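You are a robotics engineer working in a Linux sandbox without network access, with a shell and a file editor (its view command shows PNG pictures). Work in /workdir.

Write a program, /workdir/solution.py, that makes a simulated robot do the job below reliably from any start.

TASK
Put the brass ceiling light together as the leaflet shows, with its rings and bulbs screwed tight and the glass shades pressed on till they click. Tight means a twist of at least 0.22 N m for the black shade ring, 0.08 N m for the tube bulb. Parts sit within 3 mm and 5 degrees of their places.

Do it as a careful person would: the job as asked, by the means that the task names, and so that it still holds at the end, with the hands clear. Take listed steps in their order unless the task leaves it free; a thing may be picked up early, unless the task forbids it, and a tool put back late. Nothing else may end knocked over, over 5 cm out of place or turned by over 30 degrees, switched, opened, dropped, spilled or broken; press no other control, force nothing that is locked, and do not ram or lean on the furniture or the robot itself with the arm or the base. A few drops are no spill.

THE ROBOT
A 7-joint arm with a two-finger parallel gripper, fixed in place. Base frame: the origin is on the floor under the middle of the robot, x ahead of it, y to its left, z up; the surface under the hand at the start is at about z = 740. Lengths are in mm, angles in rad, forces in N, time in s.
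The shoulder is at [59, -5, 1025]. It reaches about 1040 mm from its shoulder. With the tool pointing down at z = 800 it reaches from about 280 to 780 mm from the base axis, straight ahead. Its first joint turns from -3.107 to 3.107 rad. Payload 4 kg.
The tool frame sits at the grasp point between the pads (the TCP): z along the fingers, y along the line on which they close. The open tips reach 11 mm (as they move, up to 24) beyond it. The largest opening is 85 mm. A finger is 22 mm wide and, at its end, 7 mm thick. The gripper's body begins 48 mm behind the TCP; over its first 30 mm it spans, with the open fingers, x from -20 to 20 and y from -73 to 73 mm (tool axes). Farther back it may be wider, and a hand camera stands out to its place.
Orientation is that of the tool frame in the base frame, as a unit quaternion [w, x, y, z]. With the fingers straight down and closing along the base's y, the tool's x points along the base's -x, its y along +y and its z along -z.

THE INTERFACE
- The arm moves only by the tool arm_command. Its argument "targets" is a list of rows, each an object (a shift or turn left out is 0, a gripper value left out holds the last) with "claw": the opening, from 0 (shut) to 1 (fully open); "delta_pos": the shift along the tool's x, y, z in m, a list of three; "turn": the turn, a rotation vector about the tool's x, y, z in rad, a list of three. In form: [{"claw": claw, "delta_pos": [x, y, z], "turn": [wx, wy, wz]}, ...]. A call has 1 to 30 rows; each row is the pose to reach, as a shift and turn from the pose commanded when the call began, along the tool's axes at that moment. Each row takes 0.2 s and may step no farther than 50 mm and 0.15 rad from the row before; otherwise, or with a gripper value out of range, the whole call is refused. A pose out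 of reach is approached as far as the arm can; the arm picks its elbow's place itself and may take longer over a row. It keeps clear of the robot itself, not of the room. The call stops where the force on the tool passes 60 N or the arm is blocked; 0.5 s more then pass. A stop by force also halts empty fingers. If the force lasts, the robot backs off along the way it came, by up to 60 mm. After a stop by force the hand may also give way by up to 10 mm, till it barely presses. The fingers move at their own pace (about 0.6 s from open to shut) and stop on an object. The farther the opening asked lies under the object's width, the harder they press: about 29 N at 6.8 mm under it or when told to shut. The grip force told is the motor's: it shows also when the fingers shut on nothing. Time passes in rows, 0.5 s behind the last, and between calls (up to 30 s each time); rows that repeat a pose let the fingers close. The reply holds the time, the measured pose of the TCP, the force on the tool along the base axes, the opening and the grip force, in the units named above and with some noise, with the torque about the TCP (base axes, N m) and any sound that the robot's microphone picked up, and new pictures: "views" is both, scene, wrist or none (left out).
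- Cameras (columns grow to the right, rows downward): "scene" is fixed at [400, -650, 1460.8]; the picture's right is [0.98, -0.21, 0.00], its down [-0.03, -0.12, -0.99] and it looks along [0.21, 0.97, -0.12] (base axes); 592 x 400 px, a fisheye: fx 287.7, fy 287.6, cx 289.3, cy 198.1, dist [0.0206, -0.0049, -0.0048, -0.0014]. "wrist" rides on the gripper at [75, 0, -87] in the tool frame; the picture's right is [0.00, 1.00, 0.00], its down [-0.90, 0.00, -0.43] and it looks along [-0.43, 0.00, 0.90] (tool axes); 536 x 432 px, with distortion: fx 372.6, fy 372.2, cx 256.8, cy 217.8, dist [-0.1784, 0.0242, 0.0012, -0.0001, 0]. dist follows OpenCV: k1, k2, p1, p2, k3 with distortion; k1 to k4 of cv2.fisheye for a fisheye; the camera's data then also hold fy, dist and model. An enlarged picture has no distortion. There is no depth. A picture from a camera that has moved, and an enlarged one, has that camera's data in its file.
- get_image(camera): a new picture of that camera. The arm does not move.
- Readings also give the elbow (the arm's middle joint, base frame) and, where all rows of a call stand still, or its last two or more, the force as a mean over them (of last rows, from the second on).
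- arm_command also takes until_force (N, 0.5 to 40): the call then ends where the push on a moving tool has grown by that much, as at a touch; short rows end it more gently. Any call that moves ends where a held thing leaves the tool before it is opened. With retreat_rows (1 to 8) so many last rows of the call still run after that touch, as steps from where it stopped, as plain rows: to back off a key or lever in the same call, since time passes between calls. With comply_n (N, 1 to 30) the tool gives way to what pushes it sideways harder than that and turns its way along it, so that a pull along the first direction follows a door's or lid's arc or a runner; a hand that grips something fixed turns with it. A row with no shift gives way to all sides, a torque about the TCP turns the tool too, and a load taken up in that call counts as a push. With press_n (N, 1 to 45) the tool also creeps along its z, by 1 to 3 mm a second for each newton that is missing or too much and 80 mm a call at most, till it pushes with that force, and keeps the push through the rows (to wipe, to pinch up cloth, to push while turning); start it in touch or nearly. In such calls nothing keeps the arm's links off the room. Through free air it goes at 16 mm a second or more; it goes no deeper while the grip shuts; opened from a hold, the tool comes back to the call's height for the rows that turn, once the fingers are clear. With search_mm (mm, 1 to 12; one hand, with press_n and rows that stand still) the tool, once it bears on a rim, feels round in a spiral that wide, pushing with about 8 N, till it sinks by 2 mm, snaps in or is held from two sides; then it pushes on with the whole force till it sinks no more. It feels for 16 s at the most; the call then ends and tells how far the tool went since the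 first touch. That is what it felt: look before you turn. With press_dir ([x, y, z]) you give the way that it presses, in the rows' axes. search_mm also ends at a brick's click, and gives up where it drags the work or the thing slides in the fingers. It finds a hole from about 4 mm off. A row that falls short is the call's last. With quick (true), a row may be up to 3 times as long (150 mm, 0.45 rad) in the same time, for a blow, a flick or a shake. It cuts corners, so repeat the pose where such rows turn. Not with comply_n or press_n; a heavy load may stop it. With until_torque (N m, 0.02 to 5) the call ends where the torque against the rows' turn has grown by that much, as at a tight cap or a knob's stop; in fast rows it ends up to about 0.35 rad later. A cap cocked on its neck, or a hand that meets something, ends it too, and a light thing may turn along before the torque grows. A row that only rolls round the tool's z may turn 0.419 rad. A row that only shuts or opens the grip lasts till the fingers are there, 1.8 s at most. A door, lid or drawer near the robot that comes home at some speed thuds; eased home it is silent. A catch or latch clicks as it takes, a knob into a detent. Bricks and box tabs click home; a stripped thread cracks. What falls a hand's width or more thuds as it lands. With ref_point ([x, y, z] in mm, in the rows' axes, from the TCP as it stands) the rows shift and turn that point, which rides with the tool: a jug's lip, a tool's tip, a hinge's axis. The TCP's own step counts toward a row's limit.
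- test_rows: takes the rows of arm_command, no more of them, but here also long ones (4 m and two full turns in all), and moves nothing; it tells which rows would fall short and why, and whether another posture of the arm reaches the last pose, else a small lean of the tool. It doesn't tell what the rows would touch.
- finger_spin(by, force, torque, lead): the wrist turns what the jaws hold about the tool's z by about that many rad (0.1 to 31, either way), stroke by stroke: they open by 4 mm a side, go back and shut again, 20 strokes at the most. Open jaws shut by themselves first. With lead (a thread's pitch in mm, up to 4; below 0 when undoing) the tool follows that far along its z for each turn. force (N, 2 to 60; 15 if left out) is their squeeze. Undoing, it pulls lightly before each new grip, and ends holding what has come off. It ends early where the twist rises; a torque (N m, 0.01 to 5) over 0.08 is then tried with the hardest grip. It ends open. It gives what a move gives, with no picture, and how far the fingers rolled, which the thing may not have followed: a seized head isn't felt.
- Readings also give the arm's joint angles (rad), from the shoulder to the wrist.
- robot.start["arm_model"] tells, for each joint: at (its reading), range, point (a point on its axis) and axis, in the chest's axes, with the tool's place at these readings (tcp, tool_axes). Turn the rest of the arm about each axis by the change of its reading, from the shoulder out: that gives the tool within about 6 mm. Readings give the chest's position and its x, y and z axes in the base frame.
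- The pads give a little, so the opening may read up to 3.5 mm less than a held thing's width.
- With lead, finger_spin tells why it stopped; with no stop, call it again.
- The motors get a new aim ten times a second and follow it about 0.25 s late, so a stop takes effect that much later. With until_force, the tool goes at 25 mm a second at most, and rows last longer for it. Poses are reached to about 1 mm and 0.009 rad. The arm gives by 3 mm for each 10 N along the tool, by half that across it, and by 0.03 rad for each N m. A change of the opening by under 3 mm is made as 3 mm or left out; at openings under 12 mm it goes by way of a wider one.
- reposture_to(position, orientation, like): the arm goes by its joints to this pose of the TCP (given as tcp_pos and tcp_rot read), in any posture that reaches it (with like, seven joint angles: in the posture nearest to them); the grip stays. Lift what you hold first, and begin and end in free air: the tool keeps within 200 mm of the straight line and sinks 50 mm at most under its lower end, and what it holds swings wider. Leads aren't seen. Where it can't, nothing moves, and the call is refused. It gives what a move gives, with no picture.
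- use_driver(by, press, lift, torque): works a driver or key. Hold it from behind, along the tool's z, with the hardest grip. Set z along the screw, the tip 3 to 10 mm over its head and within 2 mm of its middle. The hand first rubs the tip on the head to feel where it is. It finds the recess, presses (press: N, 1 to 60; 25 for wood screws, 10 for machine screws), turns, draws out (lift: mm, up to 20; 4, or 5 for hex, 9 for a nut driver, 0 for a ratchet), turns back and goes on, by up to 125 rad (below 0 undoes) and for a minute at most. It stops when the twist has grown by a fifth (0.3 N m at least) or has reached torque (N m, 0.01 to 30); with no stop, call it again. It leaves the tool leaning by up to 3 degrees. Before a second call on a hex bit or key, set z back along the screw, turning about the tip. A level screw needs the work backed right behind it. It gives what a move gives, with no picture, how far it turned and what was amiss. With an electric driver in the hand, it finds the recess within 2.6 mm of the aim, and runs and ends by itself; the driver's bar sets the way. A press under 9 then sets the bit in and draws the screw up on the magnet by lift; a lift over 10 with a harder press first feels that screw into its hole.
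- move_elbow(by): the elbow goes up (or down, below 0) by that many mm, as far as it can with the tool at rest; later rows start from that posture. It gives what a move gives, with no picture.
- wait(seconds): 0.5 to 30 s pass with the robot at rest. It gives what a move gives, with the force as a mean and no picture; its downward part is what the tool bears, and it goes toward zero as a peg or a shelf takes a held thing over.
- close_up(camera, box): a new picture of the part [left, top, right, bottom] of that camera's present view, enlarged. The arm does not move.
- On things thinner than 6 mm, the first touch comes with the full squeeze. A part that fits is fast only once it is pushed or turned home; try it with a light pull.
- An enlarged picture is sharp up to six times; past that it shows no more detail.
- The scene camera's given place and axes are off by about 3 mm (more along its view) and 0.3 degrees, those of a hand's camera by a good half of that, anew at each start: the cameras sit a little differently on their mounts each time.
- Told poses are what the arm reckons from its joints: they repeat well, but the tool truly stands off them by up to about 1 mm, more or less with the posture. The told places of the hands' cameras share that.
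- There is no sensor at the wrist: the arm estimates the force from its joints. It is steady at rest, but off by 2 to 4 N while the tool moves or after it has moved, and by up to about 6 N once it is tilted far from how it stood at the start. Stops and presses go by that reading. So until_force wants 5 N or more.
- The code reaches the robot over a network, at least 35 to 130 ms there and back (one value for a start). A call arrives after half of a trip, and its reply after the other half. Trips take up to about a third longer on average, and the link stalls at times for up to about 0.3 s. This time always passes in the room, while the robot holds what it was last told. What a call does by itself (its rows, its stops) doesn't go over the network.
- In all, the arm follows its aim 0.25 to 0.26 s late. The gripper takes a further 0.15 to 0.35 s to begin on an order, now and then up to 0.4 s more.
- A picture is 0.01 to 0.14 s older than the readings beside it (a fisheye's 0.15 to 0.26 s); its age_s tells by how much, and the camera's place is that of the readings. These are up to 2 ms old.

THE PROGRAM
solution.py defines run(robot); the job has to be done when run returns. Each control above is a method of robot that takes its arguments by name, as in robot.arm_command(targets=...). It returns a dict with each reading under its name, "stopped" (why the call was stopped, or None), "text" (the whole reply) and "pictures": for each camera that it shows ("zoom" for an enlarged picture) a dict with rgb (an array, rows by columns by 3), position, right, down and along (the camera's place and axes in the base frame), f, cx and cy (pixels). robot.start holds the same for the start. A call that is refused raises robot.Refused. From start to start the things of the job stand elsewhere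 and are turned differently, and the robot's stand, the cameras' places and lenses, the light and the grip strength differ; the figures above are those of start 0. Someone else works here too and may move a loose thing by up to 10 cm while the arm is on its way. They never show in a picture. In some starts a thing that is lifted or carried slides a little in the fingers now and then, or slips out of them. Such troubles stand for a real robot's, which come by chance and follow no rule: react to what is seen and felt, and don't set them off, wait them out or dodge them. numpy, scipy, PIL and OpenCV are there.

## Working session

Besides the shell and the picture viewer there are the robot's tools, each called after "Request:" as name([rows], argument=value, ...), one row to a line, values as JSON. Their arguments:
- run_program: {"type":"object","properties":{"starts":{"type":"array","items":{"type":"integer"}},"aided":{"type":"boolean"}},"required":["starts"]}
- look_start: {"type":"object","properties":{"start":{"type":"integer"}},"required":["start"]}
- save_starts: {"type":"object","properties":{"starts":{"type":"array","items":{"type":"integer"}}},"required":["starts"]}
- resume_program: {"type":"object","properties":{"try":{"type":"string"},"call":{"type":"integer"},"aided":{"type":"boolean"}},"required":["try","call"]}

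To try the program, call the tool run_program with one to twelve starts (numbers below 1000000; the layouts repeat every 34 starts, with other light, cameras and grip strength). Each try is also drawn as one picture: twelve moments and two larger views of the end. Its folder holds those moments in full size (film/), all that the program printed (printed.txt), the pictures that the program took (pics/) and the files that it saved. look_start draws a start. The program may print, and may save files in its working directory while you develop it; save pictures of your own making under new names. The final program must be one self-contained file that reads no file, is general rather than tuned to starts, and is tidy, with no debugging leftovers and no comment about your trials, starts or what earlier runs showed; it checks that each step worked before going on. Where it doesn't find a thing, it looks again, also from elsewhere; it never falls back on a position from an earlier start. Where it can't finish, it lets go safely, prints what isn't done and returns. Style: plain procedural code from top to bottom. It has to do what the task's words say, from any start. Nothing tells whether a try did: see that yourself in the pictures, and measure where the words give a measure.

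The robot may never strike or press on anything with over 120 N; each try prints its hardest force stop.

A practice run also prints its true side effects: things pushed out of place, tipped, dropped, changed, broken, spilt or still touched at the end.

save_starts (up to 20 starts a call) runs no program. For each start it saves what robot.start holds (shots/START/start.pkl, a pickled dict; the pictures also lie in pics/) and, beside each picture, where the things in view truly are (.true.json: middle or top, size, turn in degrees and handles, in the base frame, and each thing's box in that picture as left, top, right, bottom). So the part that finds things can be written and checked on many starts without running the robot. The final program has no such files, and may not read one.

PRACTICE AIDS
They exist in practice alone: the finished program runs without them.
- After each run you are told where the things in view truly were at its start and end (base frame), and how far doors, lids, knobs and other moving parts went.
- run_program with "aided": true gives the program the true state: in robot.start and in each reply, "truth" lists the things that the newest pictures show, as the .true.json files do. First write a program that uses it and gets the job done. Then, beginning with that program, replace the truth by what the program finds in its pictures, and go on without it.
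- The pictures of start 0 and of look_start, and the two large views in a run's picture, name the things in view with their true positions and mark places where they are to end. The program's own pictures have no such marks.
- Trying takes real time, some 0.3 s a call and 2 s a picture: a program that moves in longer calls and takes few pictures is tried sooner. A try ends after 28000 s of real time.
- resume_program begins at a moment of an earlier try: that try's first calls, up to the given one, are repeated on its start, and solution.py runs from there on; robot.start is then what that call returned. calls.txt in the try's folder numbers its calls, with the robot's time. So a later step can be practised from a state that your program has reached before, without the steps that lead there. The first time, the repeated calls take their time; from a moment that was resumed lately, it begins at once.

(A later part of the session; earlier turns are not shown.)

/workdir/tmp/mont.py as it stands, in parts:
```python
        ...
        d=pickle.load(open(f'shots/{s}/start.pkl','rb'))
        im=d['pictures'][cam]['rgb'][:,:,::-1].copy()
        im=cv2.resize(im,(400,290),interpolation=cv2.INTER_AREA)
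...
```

View /workdir/tmp/lay.png

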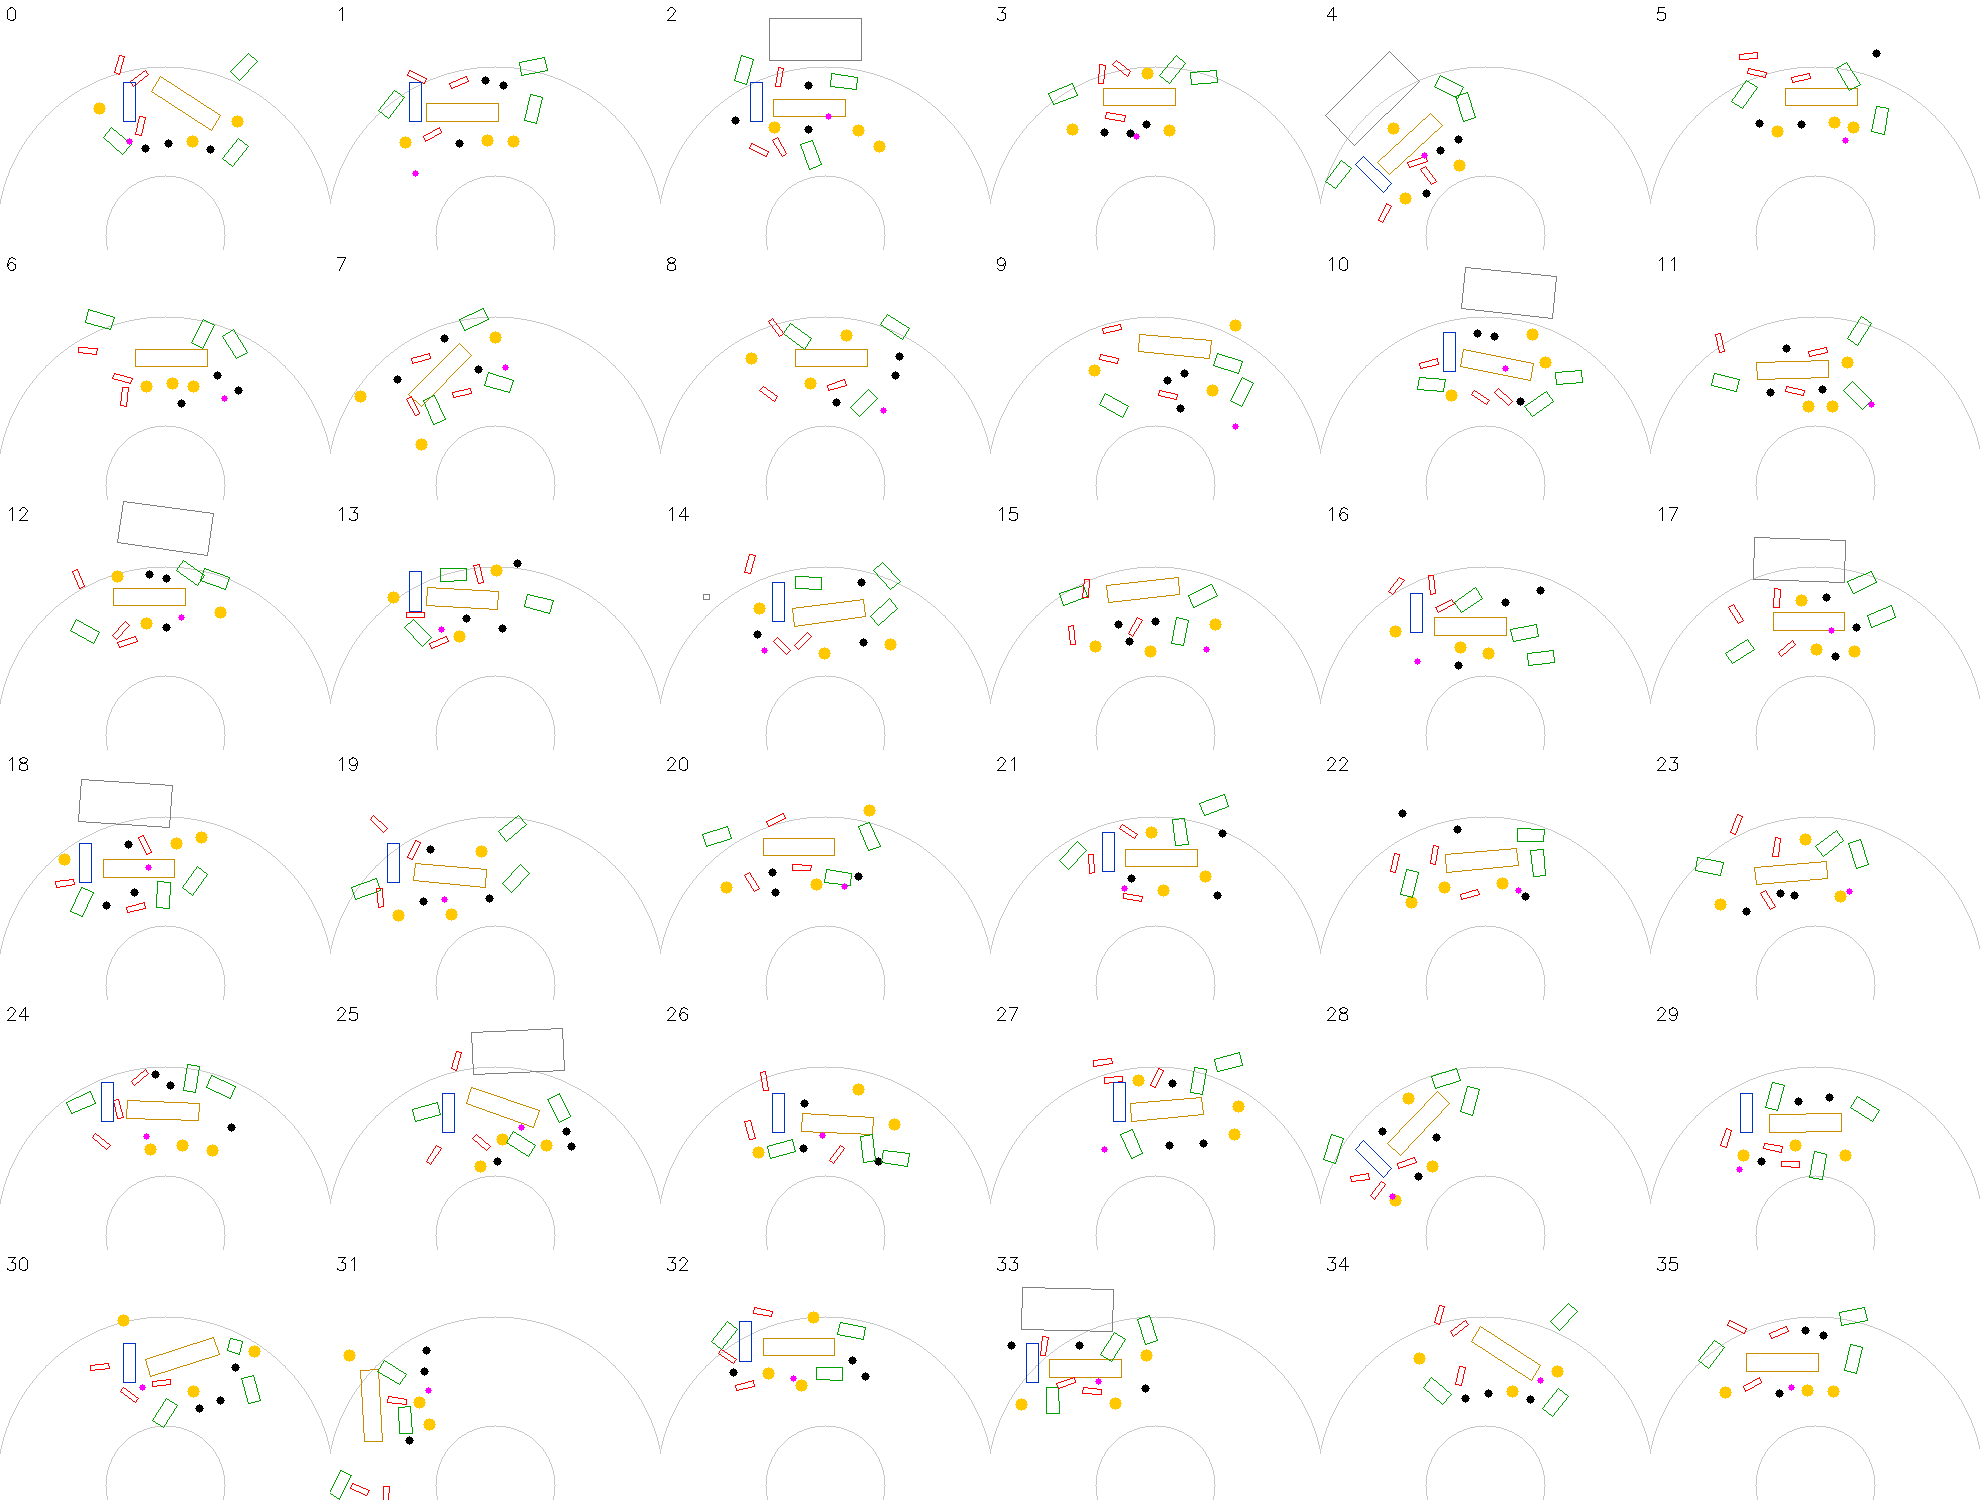

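```bash
cd /workdir; cat > lib0.py <<'E'
import numpy as np, cv2, math
from scipy.spatial.transform import Rotation as Rot
S={}
def quatR(q): return Rot.from_quat([q[1],q[2],q[3],q[0]]).as_matrix()
def Rquat(R):
    q=Rot.from_matrix(R).as_quat(); return [q[3],q[0],q[1],q[2]]
def note(r):
    S['r']=r; S['p']=np.array(r['tcp_pos'],float); S['R']=quatR(r['tcp_rot']); return r
def Rz(a): return Rot.from_rotvec([0,0,a]).as_matrix()
def Ry(a): return Rot.from_rotvec([0,a,0]).as_matrix()
DOWN=np.diag([-1.,1,-1])
def rows_to(p,R,claw=None,step=45,tstep=0.14):
    p0,R0=S['p'],S['R']
    d=R0.T@(np.array(p,float)-p0); w=Rot.from_matrix(R0.T@R).as_rotvec()
    n=max(1,math.ceil(np.linalg.norm(d)/step),math.ceil(np.linalg.norm(w)/tstep))
    rows=[]
    for i in range(1,n+1):
        row={'delta_pos':(d*i/n/1000).tolist(),'turn':(w*i/n).tolist()}
        if claw is not None: row['claw']=claw
        rows.append(row)
    return rows
def go(robot,p,R,claw=None,step=45,**k):
    while True:
        rows=rows_to(p,R,claw,step)
        r=note(robot.arm_command(targets=rows[:30],**k))
        if len(rows)<=30 or r['stopped']: return r
E
cat lib0.py > solution.py; cat >> solution.py <<'E'
def run(robot):
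    note(robot.start)
    print([a for a in dir(robot) if not a.startswith('_')])
    print(robot.start.get('truth'))
    r=go(robot,[560,44,1000],Ry(-0.6)@DOWN,views='wrist'); print(r['text']); print(r.keys())
    r=go(robot,[560,44,1050],Ry(-0.75)@DOWN,views='wrist'); print(r['text'])
    r=go(robot,[600,44,1050],Rz(0)@Ry(-0.3)@DOWN,views='wrist'); print(r['text'])
    r=robot.reposture_to(position=[600,44,1000],orientation=Rquat(Ry(-1.2)@Rz(np.pi)@DOWN)); note(r); print(r['text'])
    r=robot.get_image(camera='wrist'); print(r['text'])
    for box in ([0,0,268,216],[268,0,536,216],[0,150,268,366],[268,150,536,366]):
        r=robot.close_up(camera='wrist',box=box); print(r['text']); print({k:(v if k!='rgb' else v.shape) for k,v in r['pictures']['zoom'].items()})
E
```

```text
(no output)
```

Request:
run_program(starts=[2], aided=true)

```text
start 2: the program ran to its end; ended at 14 s after 9 calls; force stops 0; side effects: none; picture: runs/004_start2/film.png
truly, at the start (base frame, mm): brass light bar middle [585.0, 70.0, 779.0], turned -90.0 degrees; brass shade gallery middle [405.0, -251.0, 747.0], turned -156.0 degrees; brass shade gallery middle [480.0, -153.0, 747.0], turned -135.0 degrees; brass shade gallery middle [493.0, 231.0, 747.0], turned 70.0 degrees; black shade ring middle [526.0, 412.0, 746.0], turned 15.0 degrees; tube bulb middle [392.0, 303.0, 752.0], turned 66.0 degrees; green glass shade middle [758.0, 372.0, 769.0], turned -17.0 degrees; black shade ring middle [485.0, 78.0, 746.0], turned -123.0 degrees; tube bulb middle [725.0, 209.0, 752.0], turned 171.0 degrees; green glass shade middle [705.0, -88.0, 769.0], turned 83.0 degrees; black shade ring middle [688.0, 74.0, 746.0], turned -80.0 degrees; tube bulb middle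 [404.0, 208.0, 752.0], turned 31.0 degrees; green glass shade middle [369.0, 64.0, 769.0], turned 21.0 degrees; ceiling light leaflet middle [899.0, 44.0, 873.0], turned -90.0 degrees; bulb rack middle [610.0, 315.0, 753.0], turned -90.0 degrees
truly, at the end (base frame, mm): brass light bar middle [585.0, 70.0, 779.0], turned -90.0 degrees; brass shade gallery middle [405.0, -251.0, 747.0], turned -156.0 degrees; brass shade gallery middle [480.0, -153.0, 747.0], turned -135.0 degrees; brass shade gallery middle [493.0, 231.0, 747.0], turned 70.0 degrees; black shade ring middle [526.0, 412.0, 746.0], turned 15.0 degrees; tube bulb middle [392.0, 303.0, 752.0], turned 66.0 degrees; green glass shade middle [758.0, 372.0, 769.0], turned -17.0 degrees; black shade ring middle [485.0, 78.0, 746.0], turned -123.0 degrees; tube bulb middle [725.0, 209.0, 752.0], turned 171.0 degrees; green glass shade middle [705.0, -88.0, 769.0], turned 83.0 degrees; black shade ring middle [688.0, 74.0, 746.0], turned -80.0 degrees; tube bulb middle [404.0, 208.0, 752.0], turned 31.0 degrees; green glass shade middle [369.0, 64.0, 769.0], turned 21.0 degrees; ceiling light leaflet middle [899.0, 44.0, 873.0], turned -90.0 degrees; bulb rack middle [610.0, 315.0, 753.0], turned -90.0 degrees
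ion', 'chest axes', 'truth', 'pictures'])
t: 2.6
tcp_pos: [560.1, 45.1, 1049.7]
tcp_rot: [0.362, -0.001, 0.932, 0.0]
contact_force: [1.2, 0.7, -1.6]
moment: [-0.26, 0.06, -0.03]
grip_width: 85.1
grasp_force: 0.0
joint angles: [1.295, 0.105, 1.262, 2.089, -0.188, 0.283, -3.051]
elbow: [83.0, 45.0, 1442.9]
joints allow a turn about the tool's z of: [0.873, -6.283]
chest position: [0.1, -0.0, 1024.9]
chest axes: [[1.0, 0.0, 0.0], [0.0, 1.0, 0.0], [0.0, 0.0, 1.0]]
t: 4.1
tcp_pos: [599.8, 43.7, 1050.8]
tcp_rot: [0.151, 0.001, 0.988, 0.0]
contact_force: [-0.7, -0.5, -0.2]
moment: [0.07, 0.07, 0.05]
grip_width: 85.1
grasp_force: 0.1
joint angles: [0.717, 0.449, 0.962, 1.484, -0.456, 1.108, -2.857]
elbow: [205.9, 116.8, 1402.1]
joints allow a turn about the tool's z of: [0.698, -6.283]
chest position: [0.1, -0.0, 1024.9]
chest axes: [[1.0, 0.0, 0.0], [0.0, 1.0, 0.0], [0.0, 0.0, 1.0]]
t: 13.3
tcp_pos: [599.8, 44.0, 1000.1]
tcp_rot: [0.0, 0.826, -0.002, 0.564]
contact_force: [0.9, 0.5, 0.6]
moment: [-0.21, 0.21, 0.13]
grip_width: 85.1
grasp_force: 0.1
joint angles: [0.166, 0.396, -0.005, 2.445, -0.206, -0.904, 0.065]
elbow: [221.0, 20.9, 1413.1]
chest position: [0.1, -0.0, 1024.9]
chest axes: [[1.0, 0.0, 0.0], [0.0, 1.0, 0.0], [0.0, 0.0, 1.0]]
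taken
1.63 times; it has an f, cx and cy of its own
{'position': array([ 547.1,   43.3, 1101.2]), 'right': array([-0.0027, -1.    , -0.0034]), 'down': array([-0.7294,  0.0043, -0.6841]), 'along': array([ 6.841e-01,  6.000e-04, -7.294e-01]), 'f': 607.1, 'cx': 514.6, 'cy': 436.8, 'age_s': 0.05, 'rgb': (434, 536, 3)}
1.57 times; it has an f, cx and cy of its own
{'position': array([ 547.1,   43.3, 1101.2]), 'right': array([-0.0027, -1.    , -0.0034]), 'down': array([-0.7294,  0.0044, -0.6842]), 'along': array([ 6.842e-01,  6.000e-04, -7.294e-01]), 'f': 583.5, 'cx': -17.6, 'cy': 434.9, 'age_s': 0.04, 'rgb': (434, 536, 3)}
1.75 times; it has an f, cx and cy of its own
{'position': array([ 547.1,   43.3, 1101.2]), 'right': array([-0.0027, -1.    , -0.0034]), 'down': array([-0.7294,  0.0044, -0.6841]), 'along': array([ 6.842e-01,  6.000e-04, -7.294e-01]), 'f': 650.5, 'cx': 515.8, 'cy': 134.5, 'age_s': 0.02, 'rgb': (434, 536, 3)}
1.68 times; it has an f, cx and cy of its own
{'position': array([ 547.1,   43.3, 1101.2]), 'right': array([-0.0027, -1.    , -0.0034]), 'down': array([-0.7294,  0.0044, -0.6841]), 'along': array([ 6.841e-01,  6.000e-04, -7.294e-01]), 'f': 626.5, 'cx': -18.9, 'cy': 135.4, 'age_s': 0.02, 'rgb': (434, 536, 3)}
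```

```bash
cd /workdir; ls runs/004_start2 runs/004_start2/pics; head -c 600 runs/004_start2/printed.txt; cat runs/004_start2/calls.txt | cut -c1-200; cat > mont.py <<'E'
import sys,cv2,numpy as np
out=sys.argv[1]; cols=int(sys.argv[2]); sc=float(sys.argv[3]); fs=sys.argv[4:]
ims=[]
for f in fs:
    im=cv2.imread(f); im=cv2.resize(im,(int(536*sc),int(432*sc)),interpolation=cv2.INTER_AREA if sc<1 else cv2.INTER_CUBIC)
    cv2.putText(im,f.split('/')[-1][:-4],(3,14),0,0.45,(0,255,255),1); ims.append(im)
while len(ims)%cols: ims.append(ims[0]*0)
cv2.imwrite(out,np.vstack([np.hstack(ims[i:i+cols]) for i in range(0,len(ims),cols)]))
E
python3 mont.py tmp/a.png 3 1 runs/004_start2/pics/*[1-9]_*.png
```

```text
runs/004_start2:
calls.txt
film
film.png
pics
printed.txt
solution.py

runs/004_start2/pics:
000_scene.json
000_scene.png
000_wrist.json
000_wrist.png
001_wrist.json
001_wrist.png
002_wrist.json
002_wrist.png
003_wrist.json
003_wrist.png
006_wrist.json
006_wrist.png
007_zoom.json
007_zoom.png
008_zoom.json
008_zoom.png
009_zoom.json
009_zoom.png
010_zoom.json
010_zoom.png
['Refused', 'start']
[{'name': 'brass light bar', 'centre': [585.0, 70.0, 779.0], 'size': [330.0, 80.0, 78.0], 'yaw': -90.0, 'tilt': 0, 'foot_top_z': [740.0, 818.0]}, {'name': 'brass shade gallery', 'centre': [405.0, -251.0, 747.0], 'size': [58.0, 58.0, 15.0], 'yaw': -156.0, 'tilt': 0, 'foot_top_z': [740.0, 755.0]}, {'name': 'brass shade gallery', 'centre': [480.0, -153.0, 747.0], 'size': [58.0, 58.0, 15.0], 'yaw': -135.0, 'tilt': 0, 'foot_top_z': [740.0, 755.0]}, {'name': 'brass shade gallery', 'centre': [493.0, 231.0, 747.0], 'size': [58.0, 58.0, 15.0], 'yaw': 70.0, 'tilt': 0, 'foot_top_z': 1 1.6 s arm_command
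2 2.6 s arm_command
3 4.1 s arm_command
4 13.3 s reposture_to
5 13.4 s get_image
6 13.5 s close_up
7 13.6 s close_up
8 13.7 s close_up
9 13.8 s close_up
```

View /workdir/tmp/a.png

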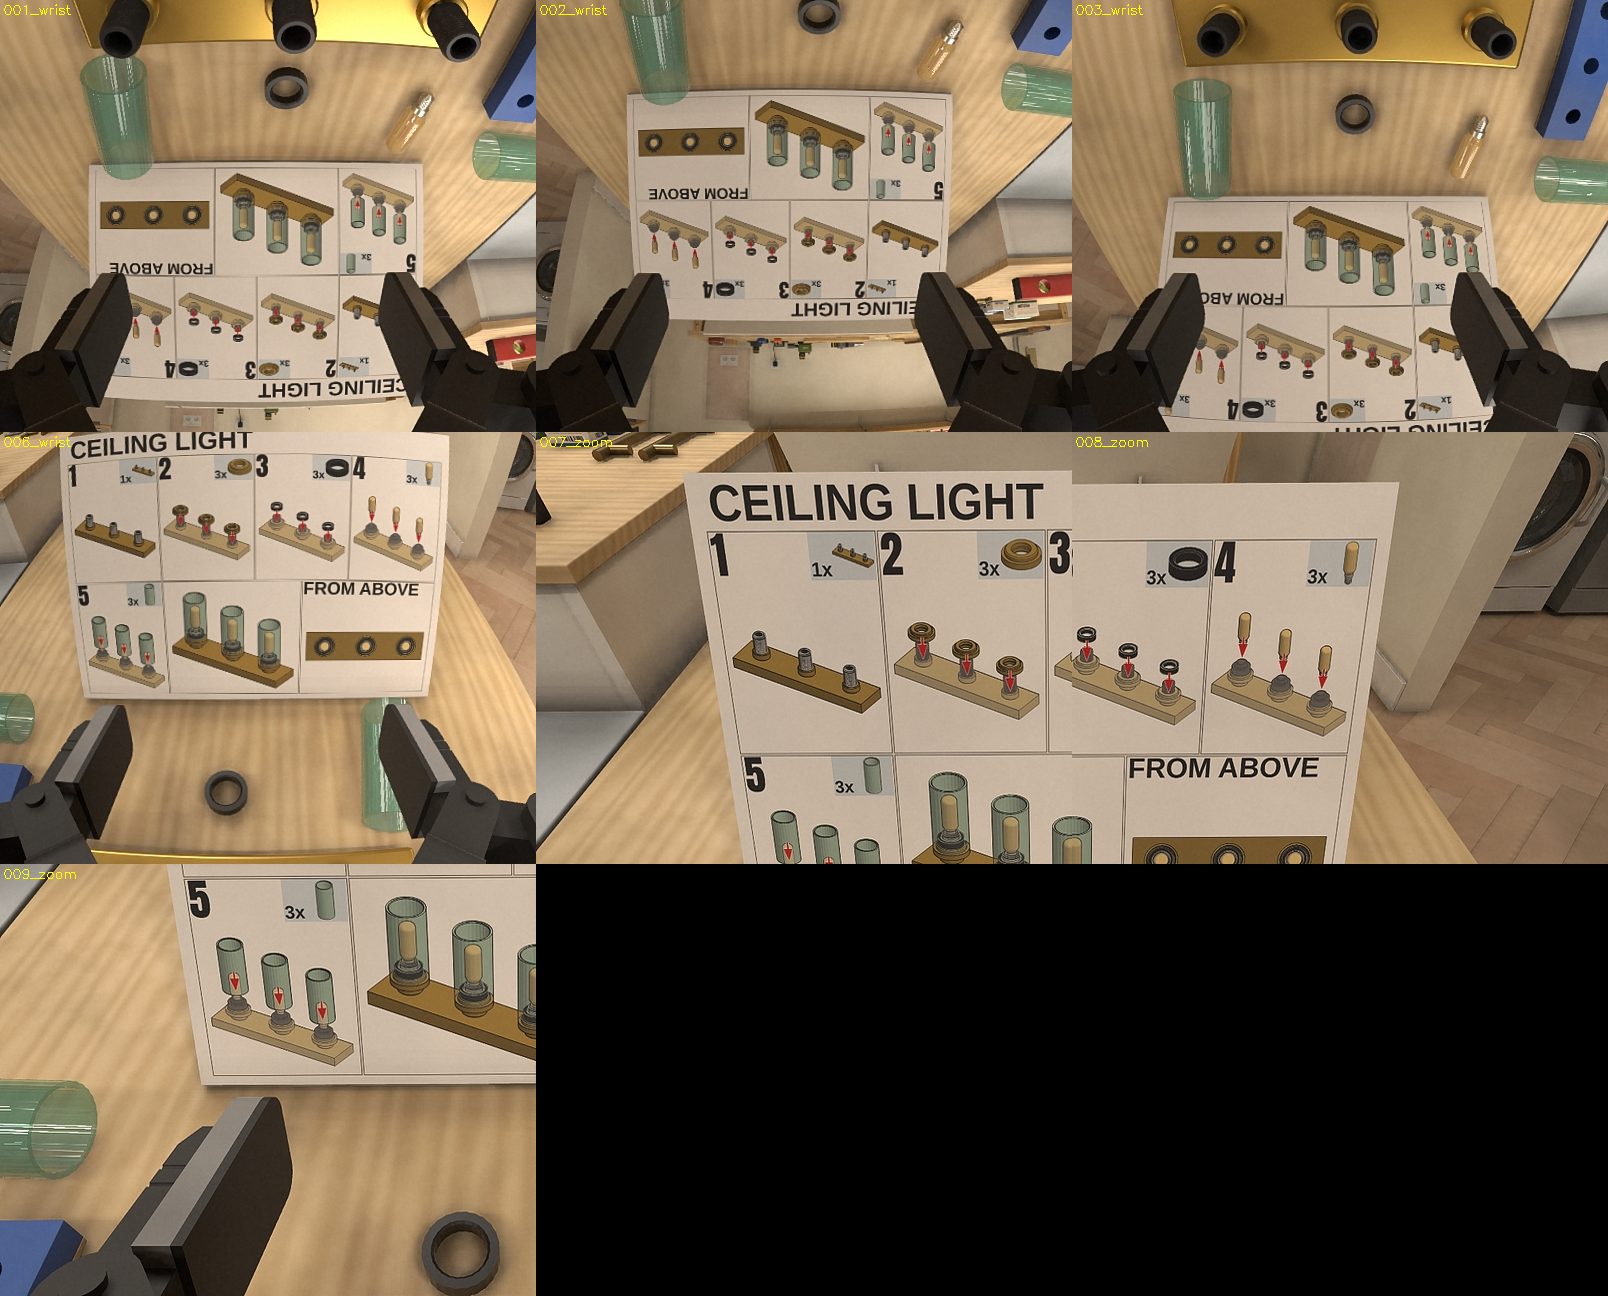

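```bash
cd /workdir; cat >> lib0.py <<'E'
def proj(c,P):
    d=np.array(P,float)-c['position']; x,y,z=d@c['right'],d@c['down'],d@c['along']; x=x/z; y=y/z
    if 'dist' in c:
        k1,k2,p1,p2,k3=c['dist']; r2=x*x+y*y; k=1+k1*r2+k2*r2*r2+k3*r2**3
        x,y=x*k+2*p1*x*y+p2*(r2+2*x*x),y*k+p1*(r2+2*y*y)+2*p2*x*y
    return np.stack([c['cx']+c['f']*x,c['cy']+c.get('fy',c['f'])*y],-1)
def zoom(robot,P,rad):
    c=robot.get_image(camera='wrist')['pictures']['wrist']
    u,v=proj(c,P); h=c['f']*rad/np.linalg.norm(np.array(P)-c['position'])
    box=[max(0,u-h*1.24),max(0,v-h),min(536,u+h*1.24),min(432,v+h)]
    return robot.close_up(camera='wrist',box=[int(b) for b in box])['pictures']['zoom']
E
cat lib0.py > solution.py; cat >> solution.py <<'E'
def run(robot):
    note(robot.start)
    r=robot.reposture_to(position=[600,44,1000],orientation=Rquat(Ry(-1.2)@Rz(np.pi)@DOWN)); note(r)
    for box in ([160,20,255,140],[255,20,350,140],[160,150,300,265]):
        r=robot.close_up(camera='wrist',box=box)
    # socket from the side
    R=Ry(-1.15)@Rz(np.pi)@DOWN
    r=robot.reposture_to(position=[520,70,900],orientation=Rquat(Ry(-0.9)@Rz(np.pi)@DOWN)); note(r); print(r['text'])
    zoom(robot,[585,70,795],40)
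    R=Ry(-0.75)@DOWN
    r=robot.reposture_to(position=[470,70,900],orientation=Rquat(R)); note(r); print(r['text'])
    r=go(robot,[480,70,835],R); print(r['text'])
    zoom(robot,[585,70,790],40)
    r=go(robot,[480,70,900],R)
    for P,rad in (([493,231,747],40),([485,78,746],30),([404,208,752],45),([369,64,769],70),([610,315,760],80)):
        R=Ry(-0.3)@DOWN
        r=go(robot,np.array([P[0]-60,P[1],860]),R); print(r['text'][:100])
        zoom(robot,P,rad)
E
```

```text
(no output)
```

Request:
run_program(starts=[2])

```text
start 2: the program ran to its end; ended at 35 s after 27 calls; force stops 0; side effects: none; picture: runs/005_start2/film.png
truly, at the start (base frame, mm): brass light bar middle [585.0, 70.0, 779.0], turned -90.0 degrees; brass shade gallery middle [405.0, -251.0, 747.0], turned -156.0 degrees; brass shade gallery middle [480.0, -153.0, 747.0], turned -135.0 degrees; brass shade gallery middle [493.0, 231.0, 747.0], turned 70.0 degrees; black shade ring middle [526.0, 412.0, 746.0], turned 15.0 degrees; tube bulb middle [392.0, 303.0, 752.0], turned 66.0 degrees; green glass shade middle [758.0, 372.0, 769.0], turned -17.0 degrees; black shade ring middle [485.0, 78.0, 746.0], turned -123.0 degrees; tube bulb middle [725.0, 209.0, 752.0], turned 171.0 degrees; green glass shade middle [705.0, -88.0, 769.0], turned 83.0 degrees; black shade ring middle [688.0, 74.0, 746.0], turned -80.0 degrees; tube bulb middle [404.0, 208.0, 752.0], turned 31.0 degrees; green glass shade middle [369.0, 64.0, 769.0], turned 21.0 degrees; ceiling light leaflet middle [899.0, 44.0, 873.0], turned -90.0 degrees; bulb rack middle [610.0, 315.0, 753.0], turned -90.0 degrees
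truly, at the end (base frame, mm): brass light bar middle [585.0, 70.0, 779.0], turned -90.0 degrees; brass shade gallery middle [405.0, -251.0, 747.0], turned -156.0 degrees; brass shade gallery middle [480.0, -153.0, 747.0], turned -135.0 degrees; brass shade gallery middle [493.0, 231.0, 747.0], turned 70.0 degrees; black shade ring middle [526.0, 412.0, 746.0], turned 15.0 degrees; tube bulb middle [392.0, 303.0, 752.0], turned 66.0 degrees; green glass shade middle [758.0, 372.0, 769.0], turned -17.0 degrees; black shade ring middle [485.0, 78.0, 746.0], turned -123.0 degrees; tube bulb middle [725.0, 209.0, 752.0], turned 171.0 degrees; green glass shade middle [705.0, -88.0, 769.0], turned 83.0 degrees; black shade ring middle [688.0, 74.0, 746.0], turned -80.0 degrees; tube bulb middle [404.0, 208.0, 752.0], turned 31.0 degrees; green glass shade middle [369.0, 64.0, 769.0], turned 21.0 degrees; bulb rack middle [610.0, 315.0, 753.0], turned -90.0 degrees; white fuse module middle [709.0, 647.0, 757.0], turned -90.0 degrees; brown fuse carrier middle [635.0, 703.0, 751.0], turned -90.0 degrees
t: 13.0
tcp_pos: [520.6, 69.7, 900.4]
tcp_rot: [0.002, 0.9, -0.001, 0.437]
contact_force: [0.4, 0.0, 0.5]
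moment: [-0.22, 0.12, 0.16]
grip_width: 85.1
grasp_force: 0.0
joint angles: [-0.176, 0.555, -0.649, 2.531, -0.651, -0.935, 0.452]
elbow: [274.0, -45.0, 1384.9]
chest position: [0.1, -0.0, 1024.9]
chest axes: [[1.0, 0.0, 0.0], [0.0, 1.0, 0.0], [0.0, 0.0, 1.0]]
t: 21.4
tcp_pos: [470.5, 70.5, 900.1]
tcp_rot: [0.365, -0.001, 0.931, -0.002]
contact_force: [-0.1, -1.2, 0.7]
moment: [0.05, 0.14, 0.2]
grip_width: 85.1
grasp_force: 0.1
joint angles: [-0.585, 0.888, -1.494, 2.529, -1.199, -1.293, -2.131]
elbow: [322.9, -187.2, 1295.1]
chest position: [0.1, -0.0, 1024.9]
chest axes: [[1.0, 0.0, 0.0], [0.0, 1.0, 0.0], [0.0, 0.0, 1.0]]
t: 22.2
tcp_pos: [473.9, 71.0, 890.2]
tcp_rot: [0.364, -0.002, 0.931, -0.001]
contact_force: [0.5, -0.1, 0.3]
moment: [-0.24, 0.18, 0.12]
grip_width: 85.1
grasp_force: 0.1
joint angles: [-0.562, 0.96, -1.494, 2.531, -1.169, -1.363, -2.129]
elbow: [343.1, -192.1, 1270.9]
out of reach, approached as far as the arm can: row 1 (row 1: joint 4 at its end (1 is at the shoulder); short by 22.0 mm and 0.0 rad)
joints allow a turn about the tool's z of: [1.047, -5.411]
chest position: [0.1, -0.0, 1024.9]
chest axes: [[1.0, 0.0, 0.0], [0.0, 1.0, 0.0], [0.0, 0.0, 1.0]]
t: 25.4
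tcp_pos: [433.7, 230.7, 859.6]
tcp_rot: [0.149, -0.001, 0.989, 0.001]
contact_force: [0.2, -
t: 27.8
tcp_pos: [424.2, 79.2, 859.7]
tcp_rot: [0.149, -0.001, 0.989, 0.0]
contact_force: [-0.1, 1.3
t: 30.1
tcp_pos: [344.6, 207.5, 860.4]
tcp_rot: [0.149, 0.003, 0.989, 0.001]
contact_force: [0.8, -0
t: 32.4
tcp_pos: [318.3, 99.1, 861.2]
tcp_rot: [0.147, -0.001, 0.989, -0.004]
contact_force: [0.0, -
t: 34.9
tcp_pos: [550.4, 314.5, 860.8]
tcp_rot: [0.15, 0.0, 0.989, 0.002]
contact_force: [-0.5, 0.9,
```

```bash
cd /workdir; python3 mont.py tmp/a.png 3 1.1 $(ls runs/005_start2/pics/*zoom.png)
```

```text
(no output)
```

View /workdir/tmp/a.png

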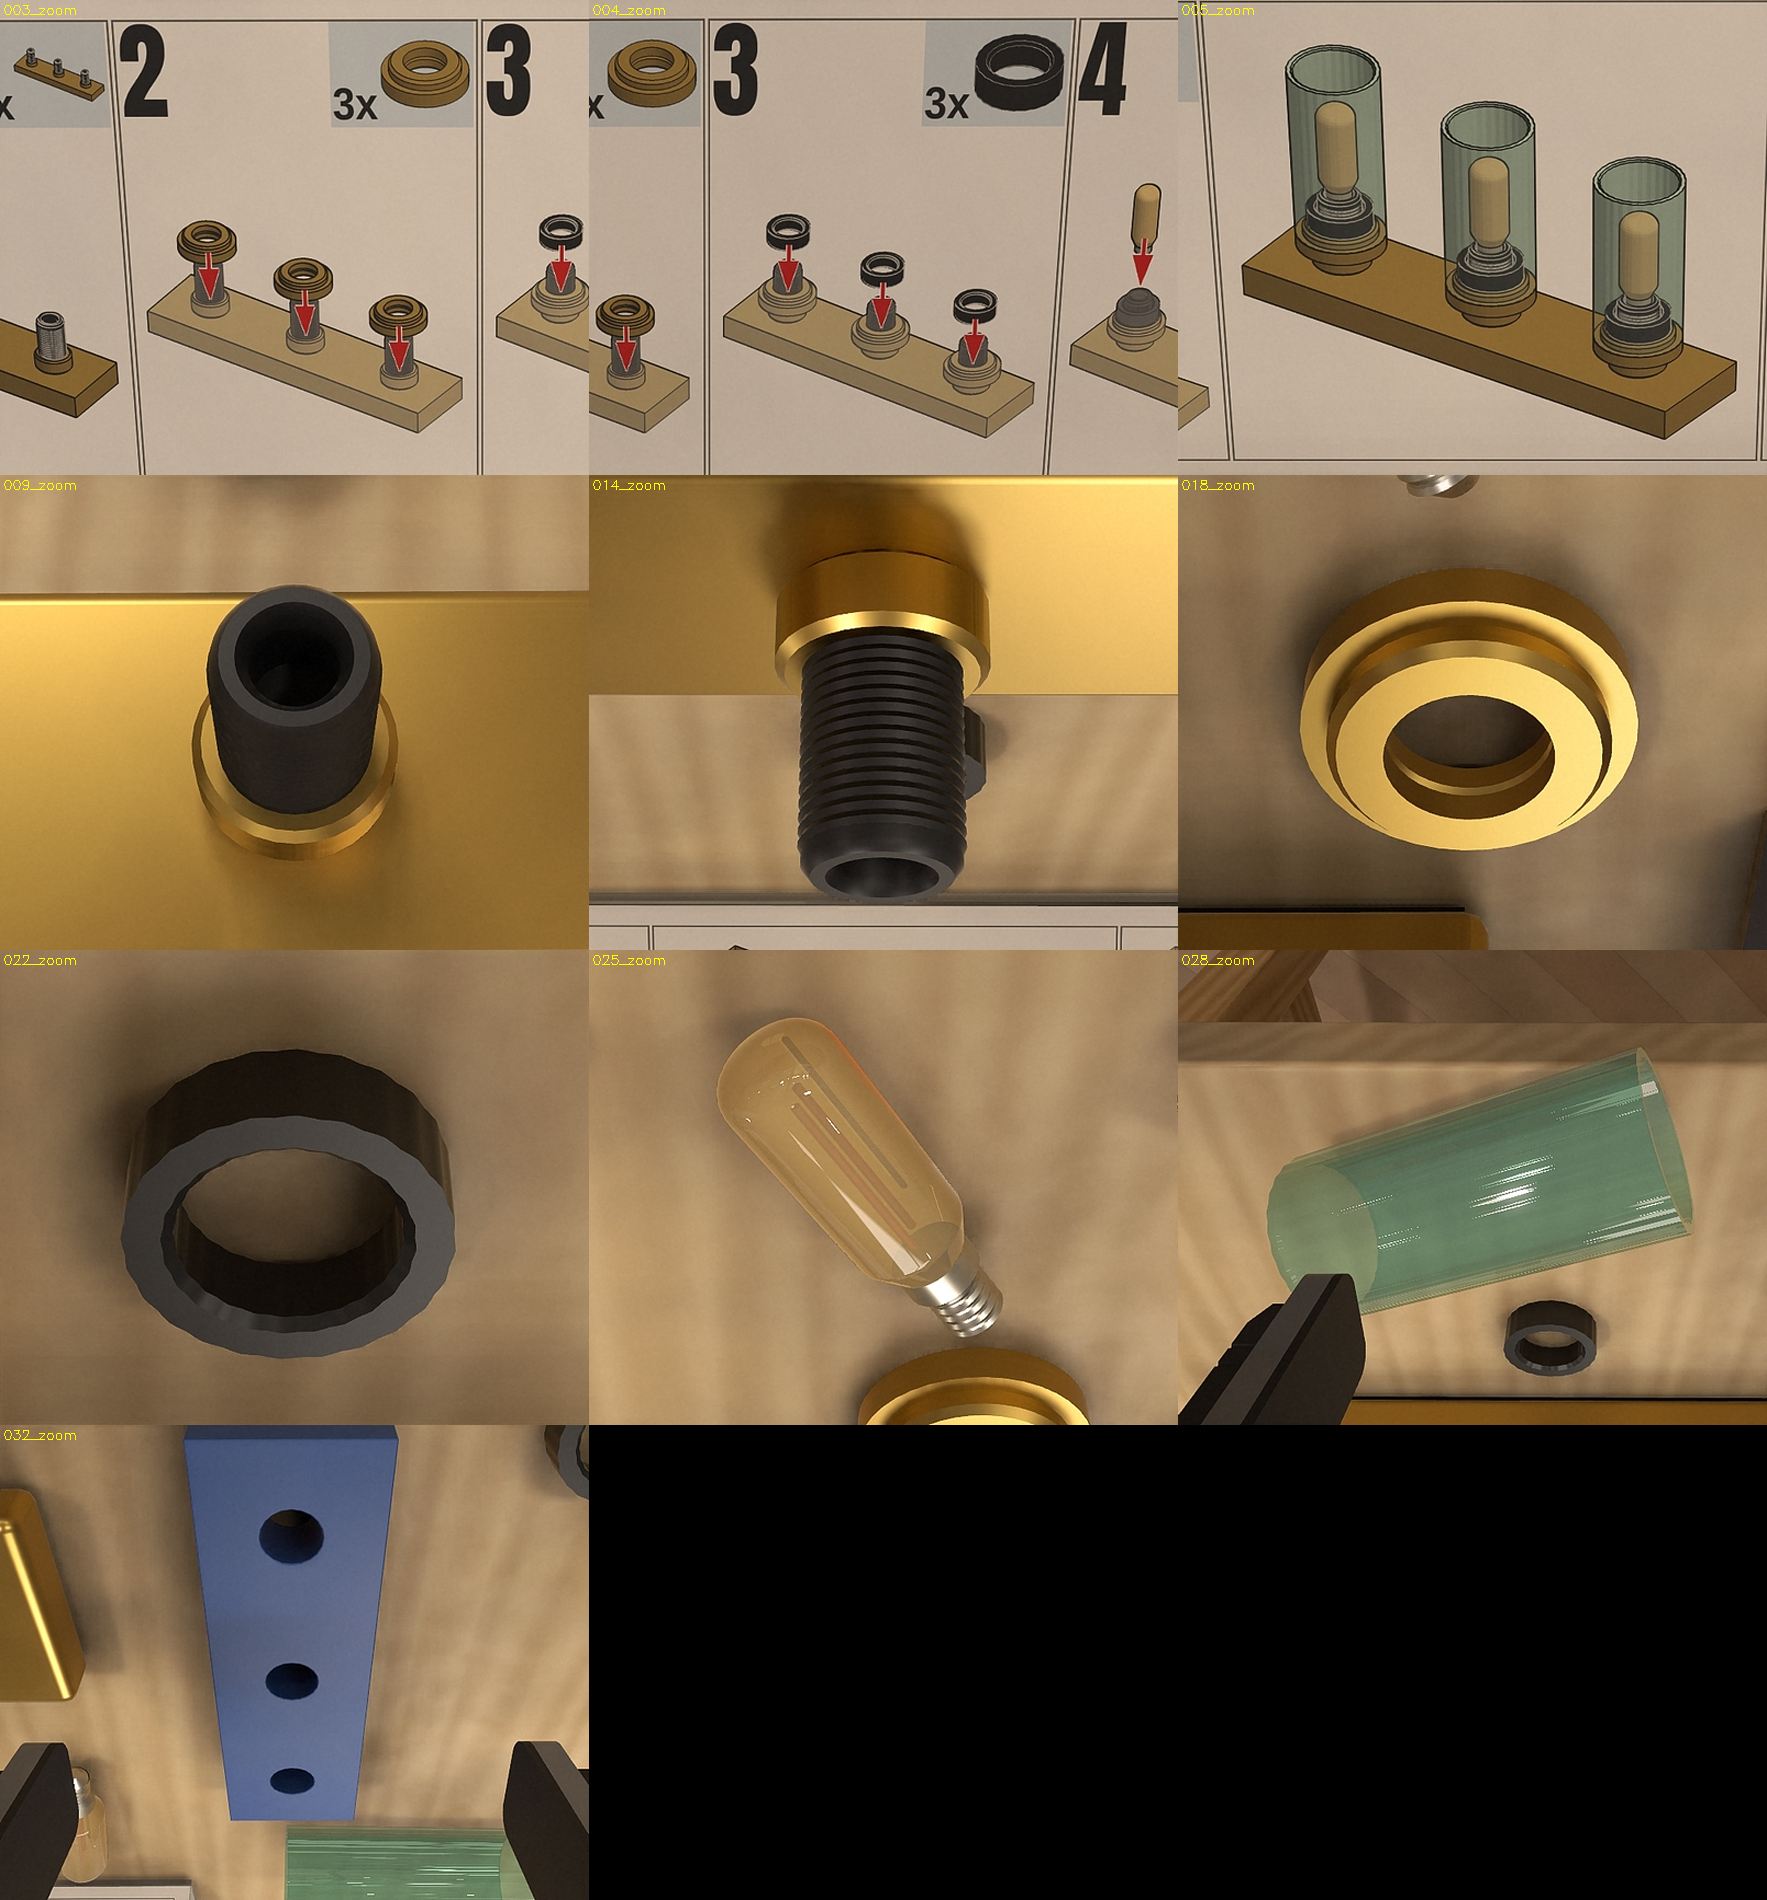

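```bash
cd /workdir; cat > ov.py <<'E'
import json,numpy as np,cv2
from lib0 import proj
def load(p):
    c=json.load(open(p+'.json'))
    for k in('position','right','down','along'): c[k]=np.array(c[k],float)
    c['rgb']=cv2.imread(p+'.png')[:,:,::-1].copy(); return c
def circ(x,y,z,r,n=72):
    a=np.linspace(0,2*np.pi,n); return np.stack([x+r*np.cos(a),y+r*np.sin(a),z+0*a],1)
def draw(c,pts,sc=1.5):
    im=cv2.resize(c['rgb'][:,:,::-1],None,fx=sc,fy=sc,interpolation=cv2.INTER_CUBIC)
    for P in pts:
        for u,v in (proj(c,P)+.5)*sc-.5: cv2.circle(im,(int(round(u)),int(round(v))),1,(255,0,255),-1)
    return im
def ray(c,u,v):
    d=c['along']+c['right']*(u-c['cx'])/c['f']+c['down']*(v-c['cy'])/c['f']; return d/np.linalg.norm(d)
def onz(c,u,v,z):
    d=ray(c,u,v); return c['position']+d*(z-c['position'][2])/d[2]
E
python3 - <<'E'
from ov import *
np.set_printoptions(precision=1,suppress=True)
P='runs/005_start2/pics/'
def pt(c,u,v,z,ox,oy): return onz(c,(u-ox)/1.1,(v-oy)/1.1,z)
c=load(P+'009_zoom'); print('top outer',[pt(c,u,v,818,0,475) for u,v in((217,655),(370,655),(293,586),(293,727))],'inner',[pt(c,u,v,818,0,475) for u,v in((235,655),(353,655))])
c=load(P+'014_zoom'); print(c['position']); print('top',[pt(c,u,v,818,589,475) for u,v in((815,878),(950,878),(883,850),(883,904))])
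def zat(c,u,v,x,ox,oy):
    d=ray(c,(u-ox)/1.1,(v-oy)/1.1); return c['position']+d*(x-c['position'][0])/d[0]
for nm,v,r in(('collar foot',549,18),('collar top',611,18),('cham',626,16),('thr',645,14),('thr',660,14),('thr end',822,14),('cham',838,14)): print(nm,zat(c,883,v,585-r,589,475))
print('collar w',zat(c,776,655,585,589,475),zat(c,990,655,585,589,475),'sock w',zat(c,799,800,585,589,475),zat(c,966,800,585,589,475))
print('far edge',zat(c,883,694,625,589,475),'near',zat(c,883,481,545,589,475))
c=load(P+'018_zoom'); print('gal top',[pt(c,u,v,755,1178,475) for u,v in((1335,757),(1603,757),(1468,657),(1468,850),(1383,760),(1555,760))])
print('mid',[pt(c,u,v,748,1178,475) for u,v in((1301,722),(1638,722),(1468,602))],'foot',pt(c,1468,568,740,1178,475), [pt(c,u,v,753,1178,475) for u,v in((1327,745),(1612,745))])
c=load(P+'022_zoom'); print('ring',[pt(c,u,v,753,0,950) for u,v in((121,1240),(456,1240),(290,1116),(290,1358),(162,1240),(416,1240))])
c=load(P+'032_zoom'); print('rack',[pt(c,u,v,767,0,1425) for u,v in((259,1537),(324,1537),(266,1681),(318,1681),(270,1780),(315,1780),(185,1440),(398,1440),(231,1820),(354,1820))])
c=load(P+'025_zoom'); print('bulb',[pt(c,u,v,752.5,589,950) for u,v in((750,1030),(981,1328),(718,1100),(838,1040),(858,1272),(962,1195),(915,1297),(975,1248),(947,1330),(1002,1290))])
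E
```

```text
top outer [array([585.8,  82.3, 818. ]), array([585.8,  58.4, 818. ]), array([597.9,  70.5, 818. ]), array([573.8,  70.5, 818. ])] inner [array([585.8,  79.5, 818. ]), array([585.8,  61.1, 818. ])]
[360.6  70.7 902.6]
top [array([587.2,  58.3, 818. ]), array([587. ,  80.5, 818. ]), array([574.6,  69.5, 818. ]), array([600. ,  69.4, 818. ])]
collar foot [567.   69.3 767.6]
collar top [567.   69.4 779.4]
cham [569.   69.4 781. ]
thr [571.   69.4 783.4]
thr [571.   69.4 786.2]
thr end [571.   69.5 814.7]
cham [571.   69.5 817.4]
collar w [585.   50.7 777.5] [585.   87.9 777.4] sock w [585.   55.4 805. ] [585.   83.3 804.9]
far edge [625.   69.1 764.1] near [545.   69.4 770.1]
gal top [array([494.8, 207.6, 755. ]), array([494.8, 252.5, 755. ]), array([473.2, 229.9, 755. ]), array([517.9, 229.9, 755. ]), array([495.5, 215.6, 755. ]), array([495.5, 244.5, 755. ])]
mid [array([493.3, 201.4, 748. ]), array([493.2, 258.9, 748. ]), array([467.7, 229.9, 748. ])] foot [466.9 229.9 740. ] [array([494. , 206.1, 753. ]), array([493.9, 254.1, 753. ])]
ring [array([486.9,  55.9, 753. ]), array([486.9,  97.8, 753. ]), array([466.8,  77.1, 753. ]), array([508.6,  76.9, 753. ]), array([486.9,  61. , 753. ]), array([486.9,  92.8, 753. ])]
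rack [array([552.5, 304.2, 767. ]), array([552.5, 323. , 767. ]), array([611.8, 304.6, 767. ]), array([611.9, 322.9, 767. ]), array([670.7, 304.6, 767. ]), array([670.8, 323.3, 767. ]), array([523.4, 286.3, 767. ]), array([523.5, 341. , 767. ]), array([700.9, 286.3, 767. ]), array([701.3, 341.6, 767. ])]
bulb [array([366.3, 185.2, 752.5]), array([444.3, 228.8, 752.5]), array([381.5, 178.2, 752.5]), array([368.5, 200.2, 752.5]), array([426.6, 202.6, 752.5]), array([405.2, 223.1, 752.5]), array([434.3, 214.4, 752.5]), array([419.8, 226.3, 752.5]), array([444.9, 221.5, 752.5]), array([432.3, 232.5, 752.5])]
```

```bash
cd /workdir; cat >> lib0.py <<'E'
def show(tag,r):
    ex=[l for l in r['text'].split('\n') if not l.split(':')[0] in ('t','tcp_pos','tcp_rot','contact_force','moment','grip_width','grasp_force','joint angles','elbow','chest position','chest axes',"joints allow a turn about the tool's z of")]
    print(f"{tag:12s} t={r['t']:.1f} p={r['tcp_pos']} F={r['contact_force']} M={r['moment']} w={r['grip_width']} g={r['grasp_force']} stop={r['stopped']} {ex}")
    return r
def grip(robot,w,n=1): return note(robot.arm_command(targets=[{'claw':w/85}]*n))
def tip(w): return 11+math.sqrt(57.5**2-(w/2-5.7)**2)-44
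def truth(r,name): return [(t['centre'],t['yaw'],t['tilt']) for t in r.get('truth',[]) if name in t['name']]
E
cat lib0.py > solution.py; cat >> solution.py <<'E'
import time
def run(robot):
    note(robot.start)
    t0=time.time()
    R=Rz(np.pi)@DOWN
    show('rep',note(robot.reposture_to(position=[480,-153,900],orientation=Rquat(R))))
    show('down',go(robot,[480,-153,790],R,claw=76/85))
    show('down',go(robot,[480,-153,762],R,step=10,until_force=8))
    show('grip',grip(robot,0))
    show('up',go(robot,[480,-153,870],R,views='wrist'))
    print(truth(S['r'],'gallery'))
    show('over',go(robot,[585,-45,870],R))
    show('over',go(robot,[585,-45,846],R,views='wrist'))
    show('place',go(robot,[585,-45,795],R,step=4,until_force=8,views='wrist'))
    show('open',grip(robot,72))
    show('up',go(robot,[585,-45,900],R,views='wrist'))
    print(truth(S['r'],'gallery'),truth(S['r'],'bar'),time.time()-t0)
    show('over',go(robot,[485,78,900],R))
    show('down',go(robot,[485,78,790],R,claw=60/85))
    show('down',go(robot,[485,78,764],R,step=10,until_force=8))
    show('grip',grip(robot,0))
    show('up',go(robot,[485,78,870],R,views='wrist'))
    print(truth(S['r'],'ring'))
    show('over',go(robot,[585,-45,870],R))
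    show('over',go(robot,[585,-45,848],R,views='wrist'))
    show('place',go(robot,[585,-45,812],R,step=3,until_force=6,views='wrist'))
    print(truth(S['r'],'ring'),time.time()-t0)
E
```

```text
(no output)
```

```bash
cd /workdir; python3 - <<'E'
from ov import *
np.set_printoptions(precision=1,suppress=True)
c=load('runs/005_start2/pics/000_wrist')
import cv2
im=cv2.resize(c['rgb'][:,:,::-1],None,fx=1,fy=1)
g=c['rgb'].max(2)
n,l,st,ce=cv2.connectedComponentsWithStats((g<22).astype('uint8'))
K=np.array([[c['f'],0,c['cx']],[0,c['fy'],c['cy']],[0,0,1]])
for i in range(1,n):
    if 60<st[i,4]<2500:
        x,y=cv2.undistortPoints(ce[i].reshape(1,1,2),K,np.array(c['dist'])).ravel(); d=c['along']+x*c['right']+y*c['down']
        print(st[i],c['position']+d*(812-c['position'][2])/d[2])
E
```

```text
[208 194  22  20 353] [588.5 -47.9 812. ]
[351 194  22  19 328] [587.8  68.9 812. ]
[480 195  17  19 225] [587.3 184.9 812. ]
[ 62 351  23  25 182] [ 783.4 -223.8  812. ]
[419 350  30  42 324] [788.3 180.4 812. ]
[  0 371  18  35 374] [ 846.4 -338.6  812. ]
[520 375  16  44 409] [865.2 349.2 812. ]
```

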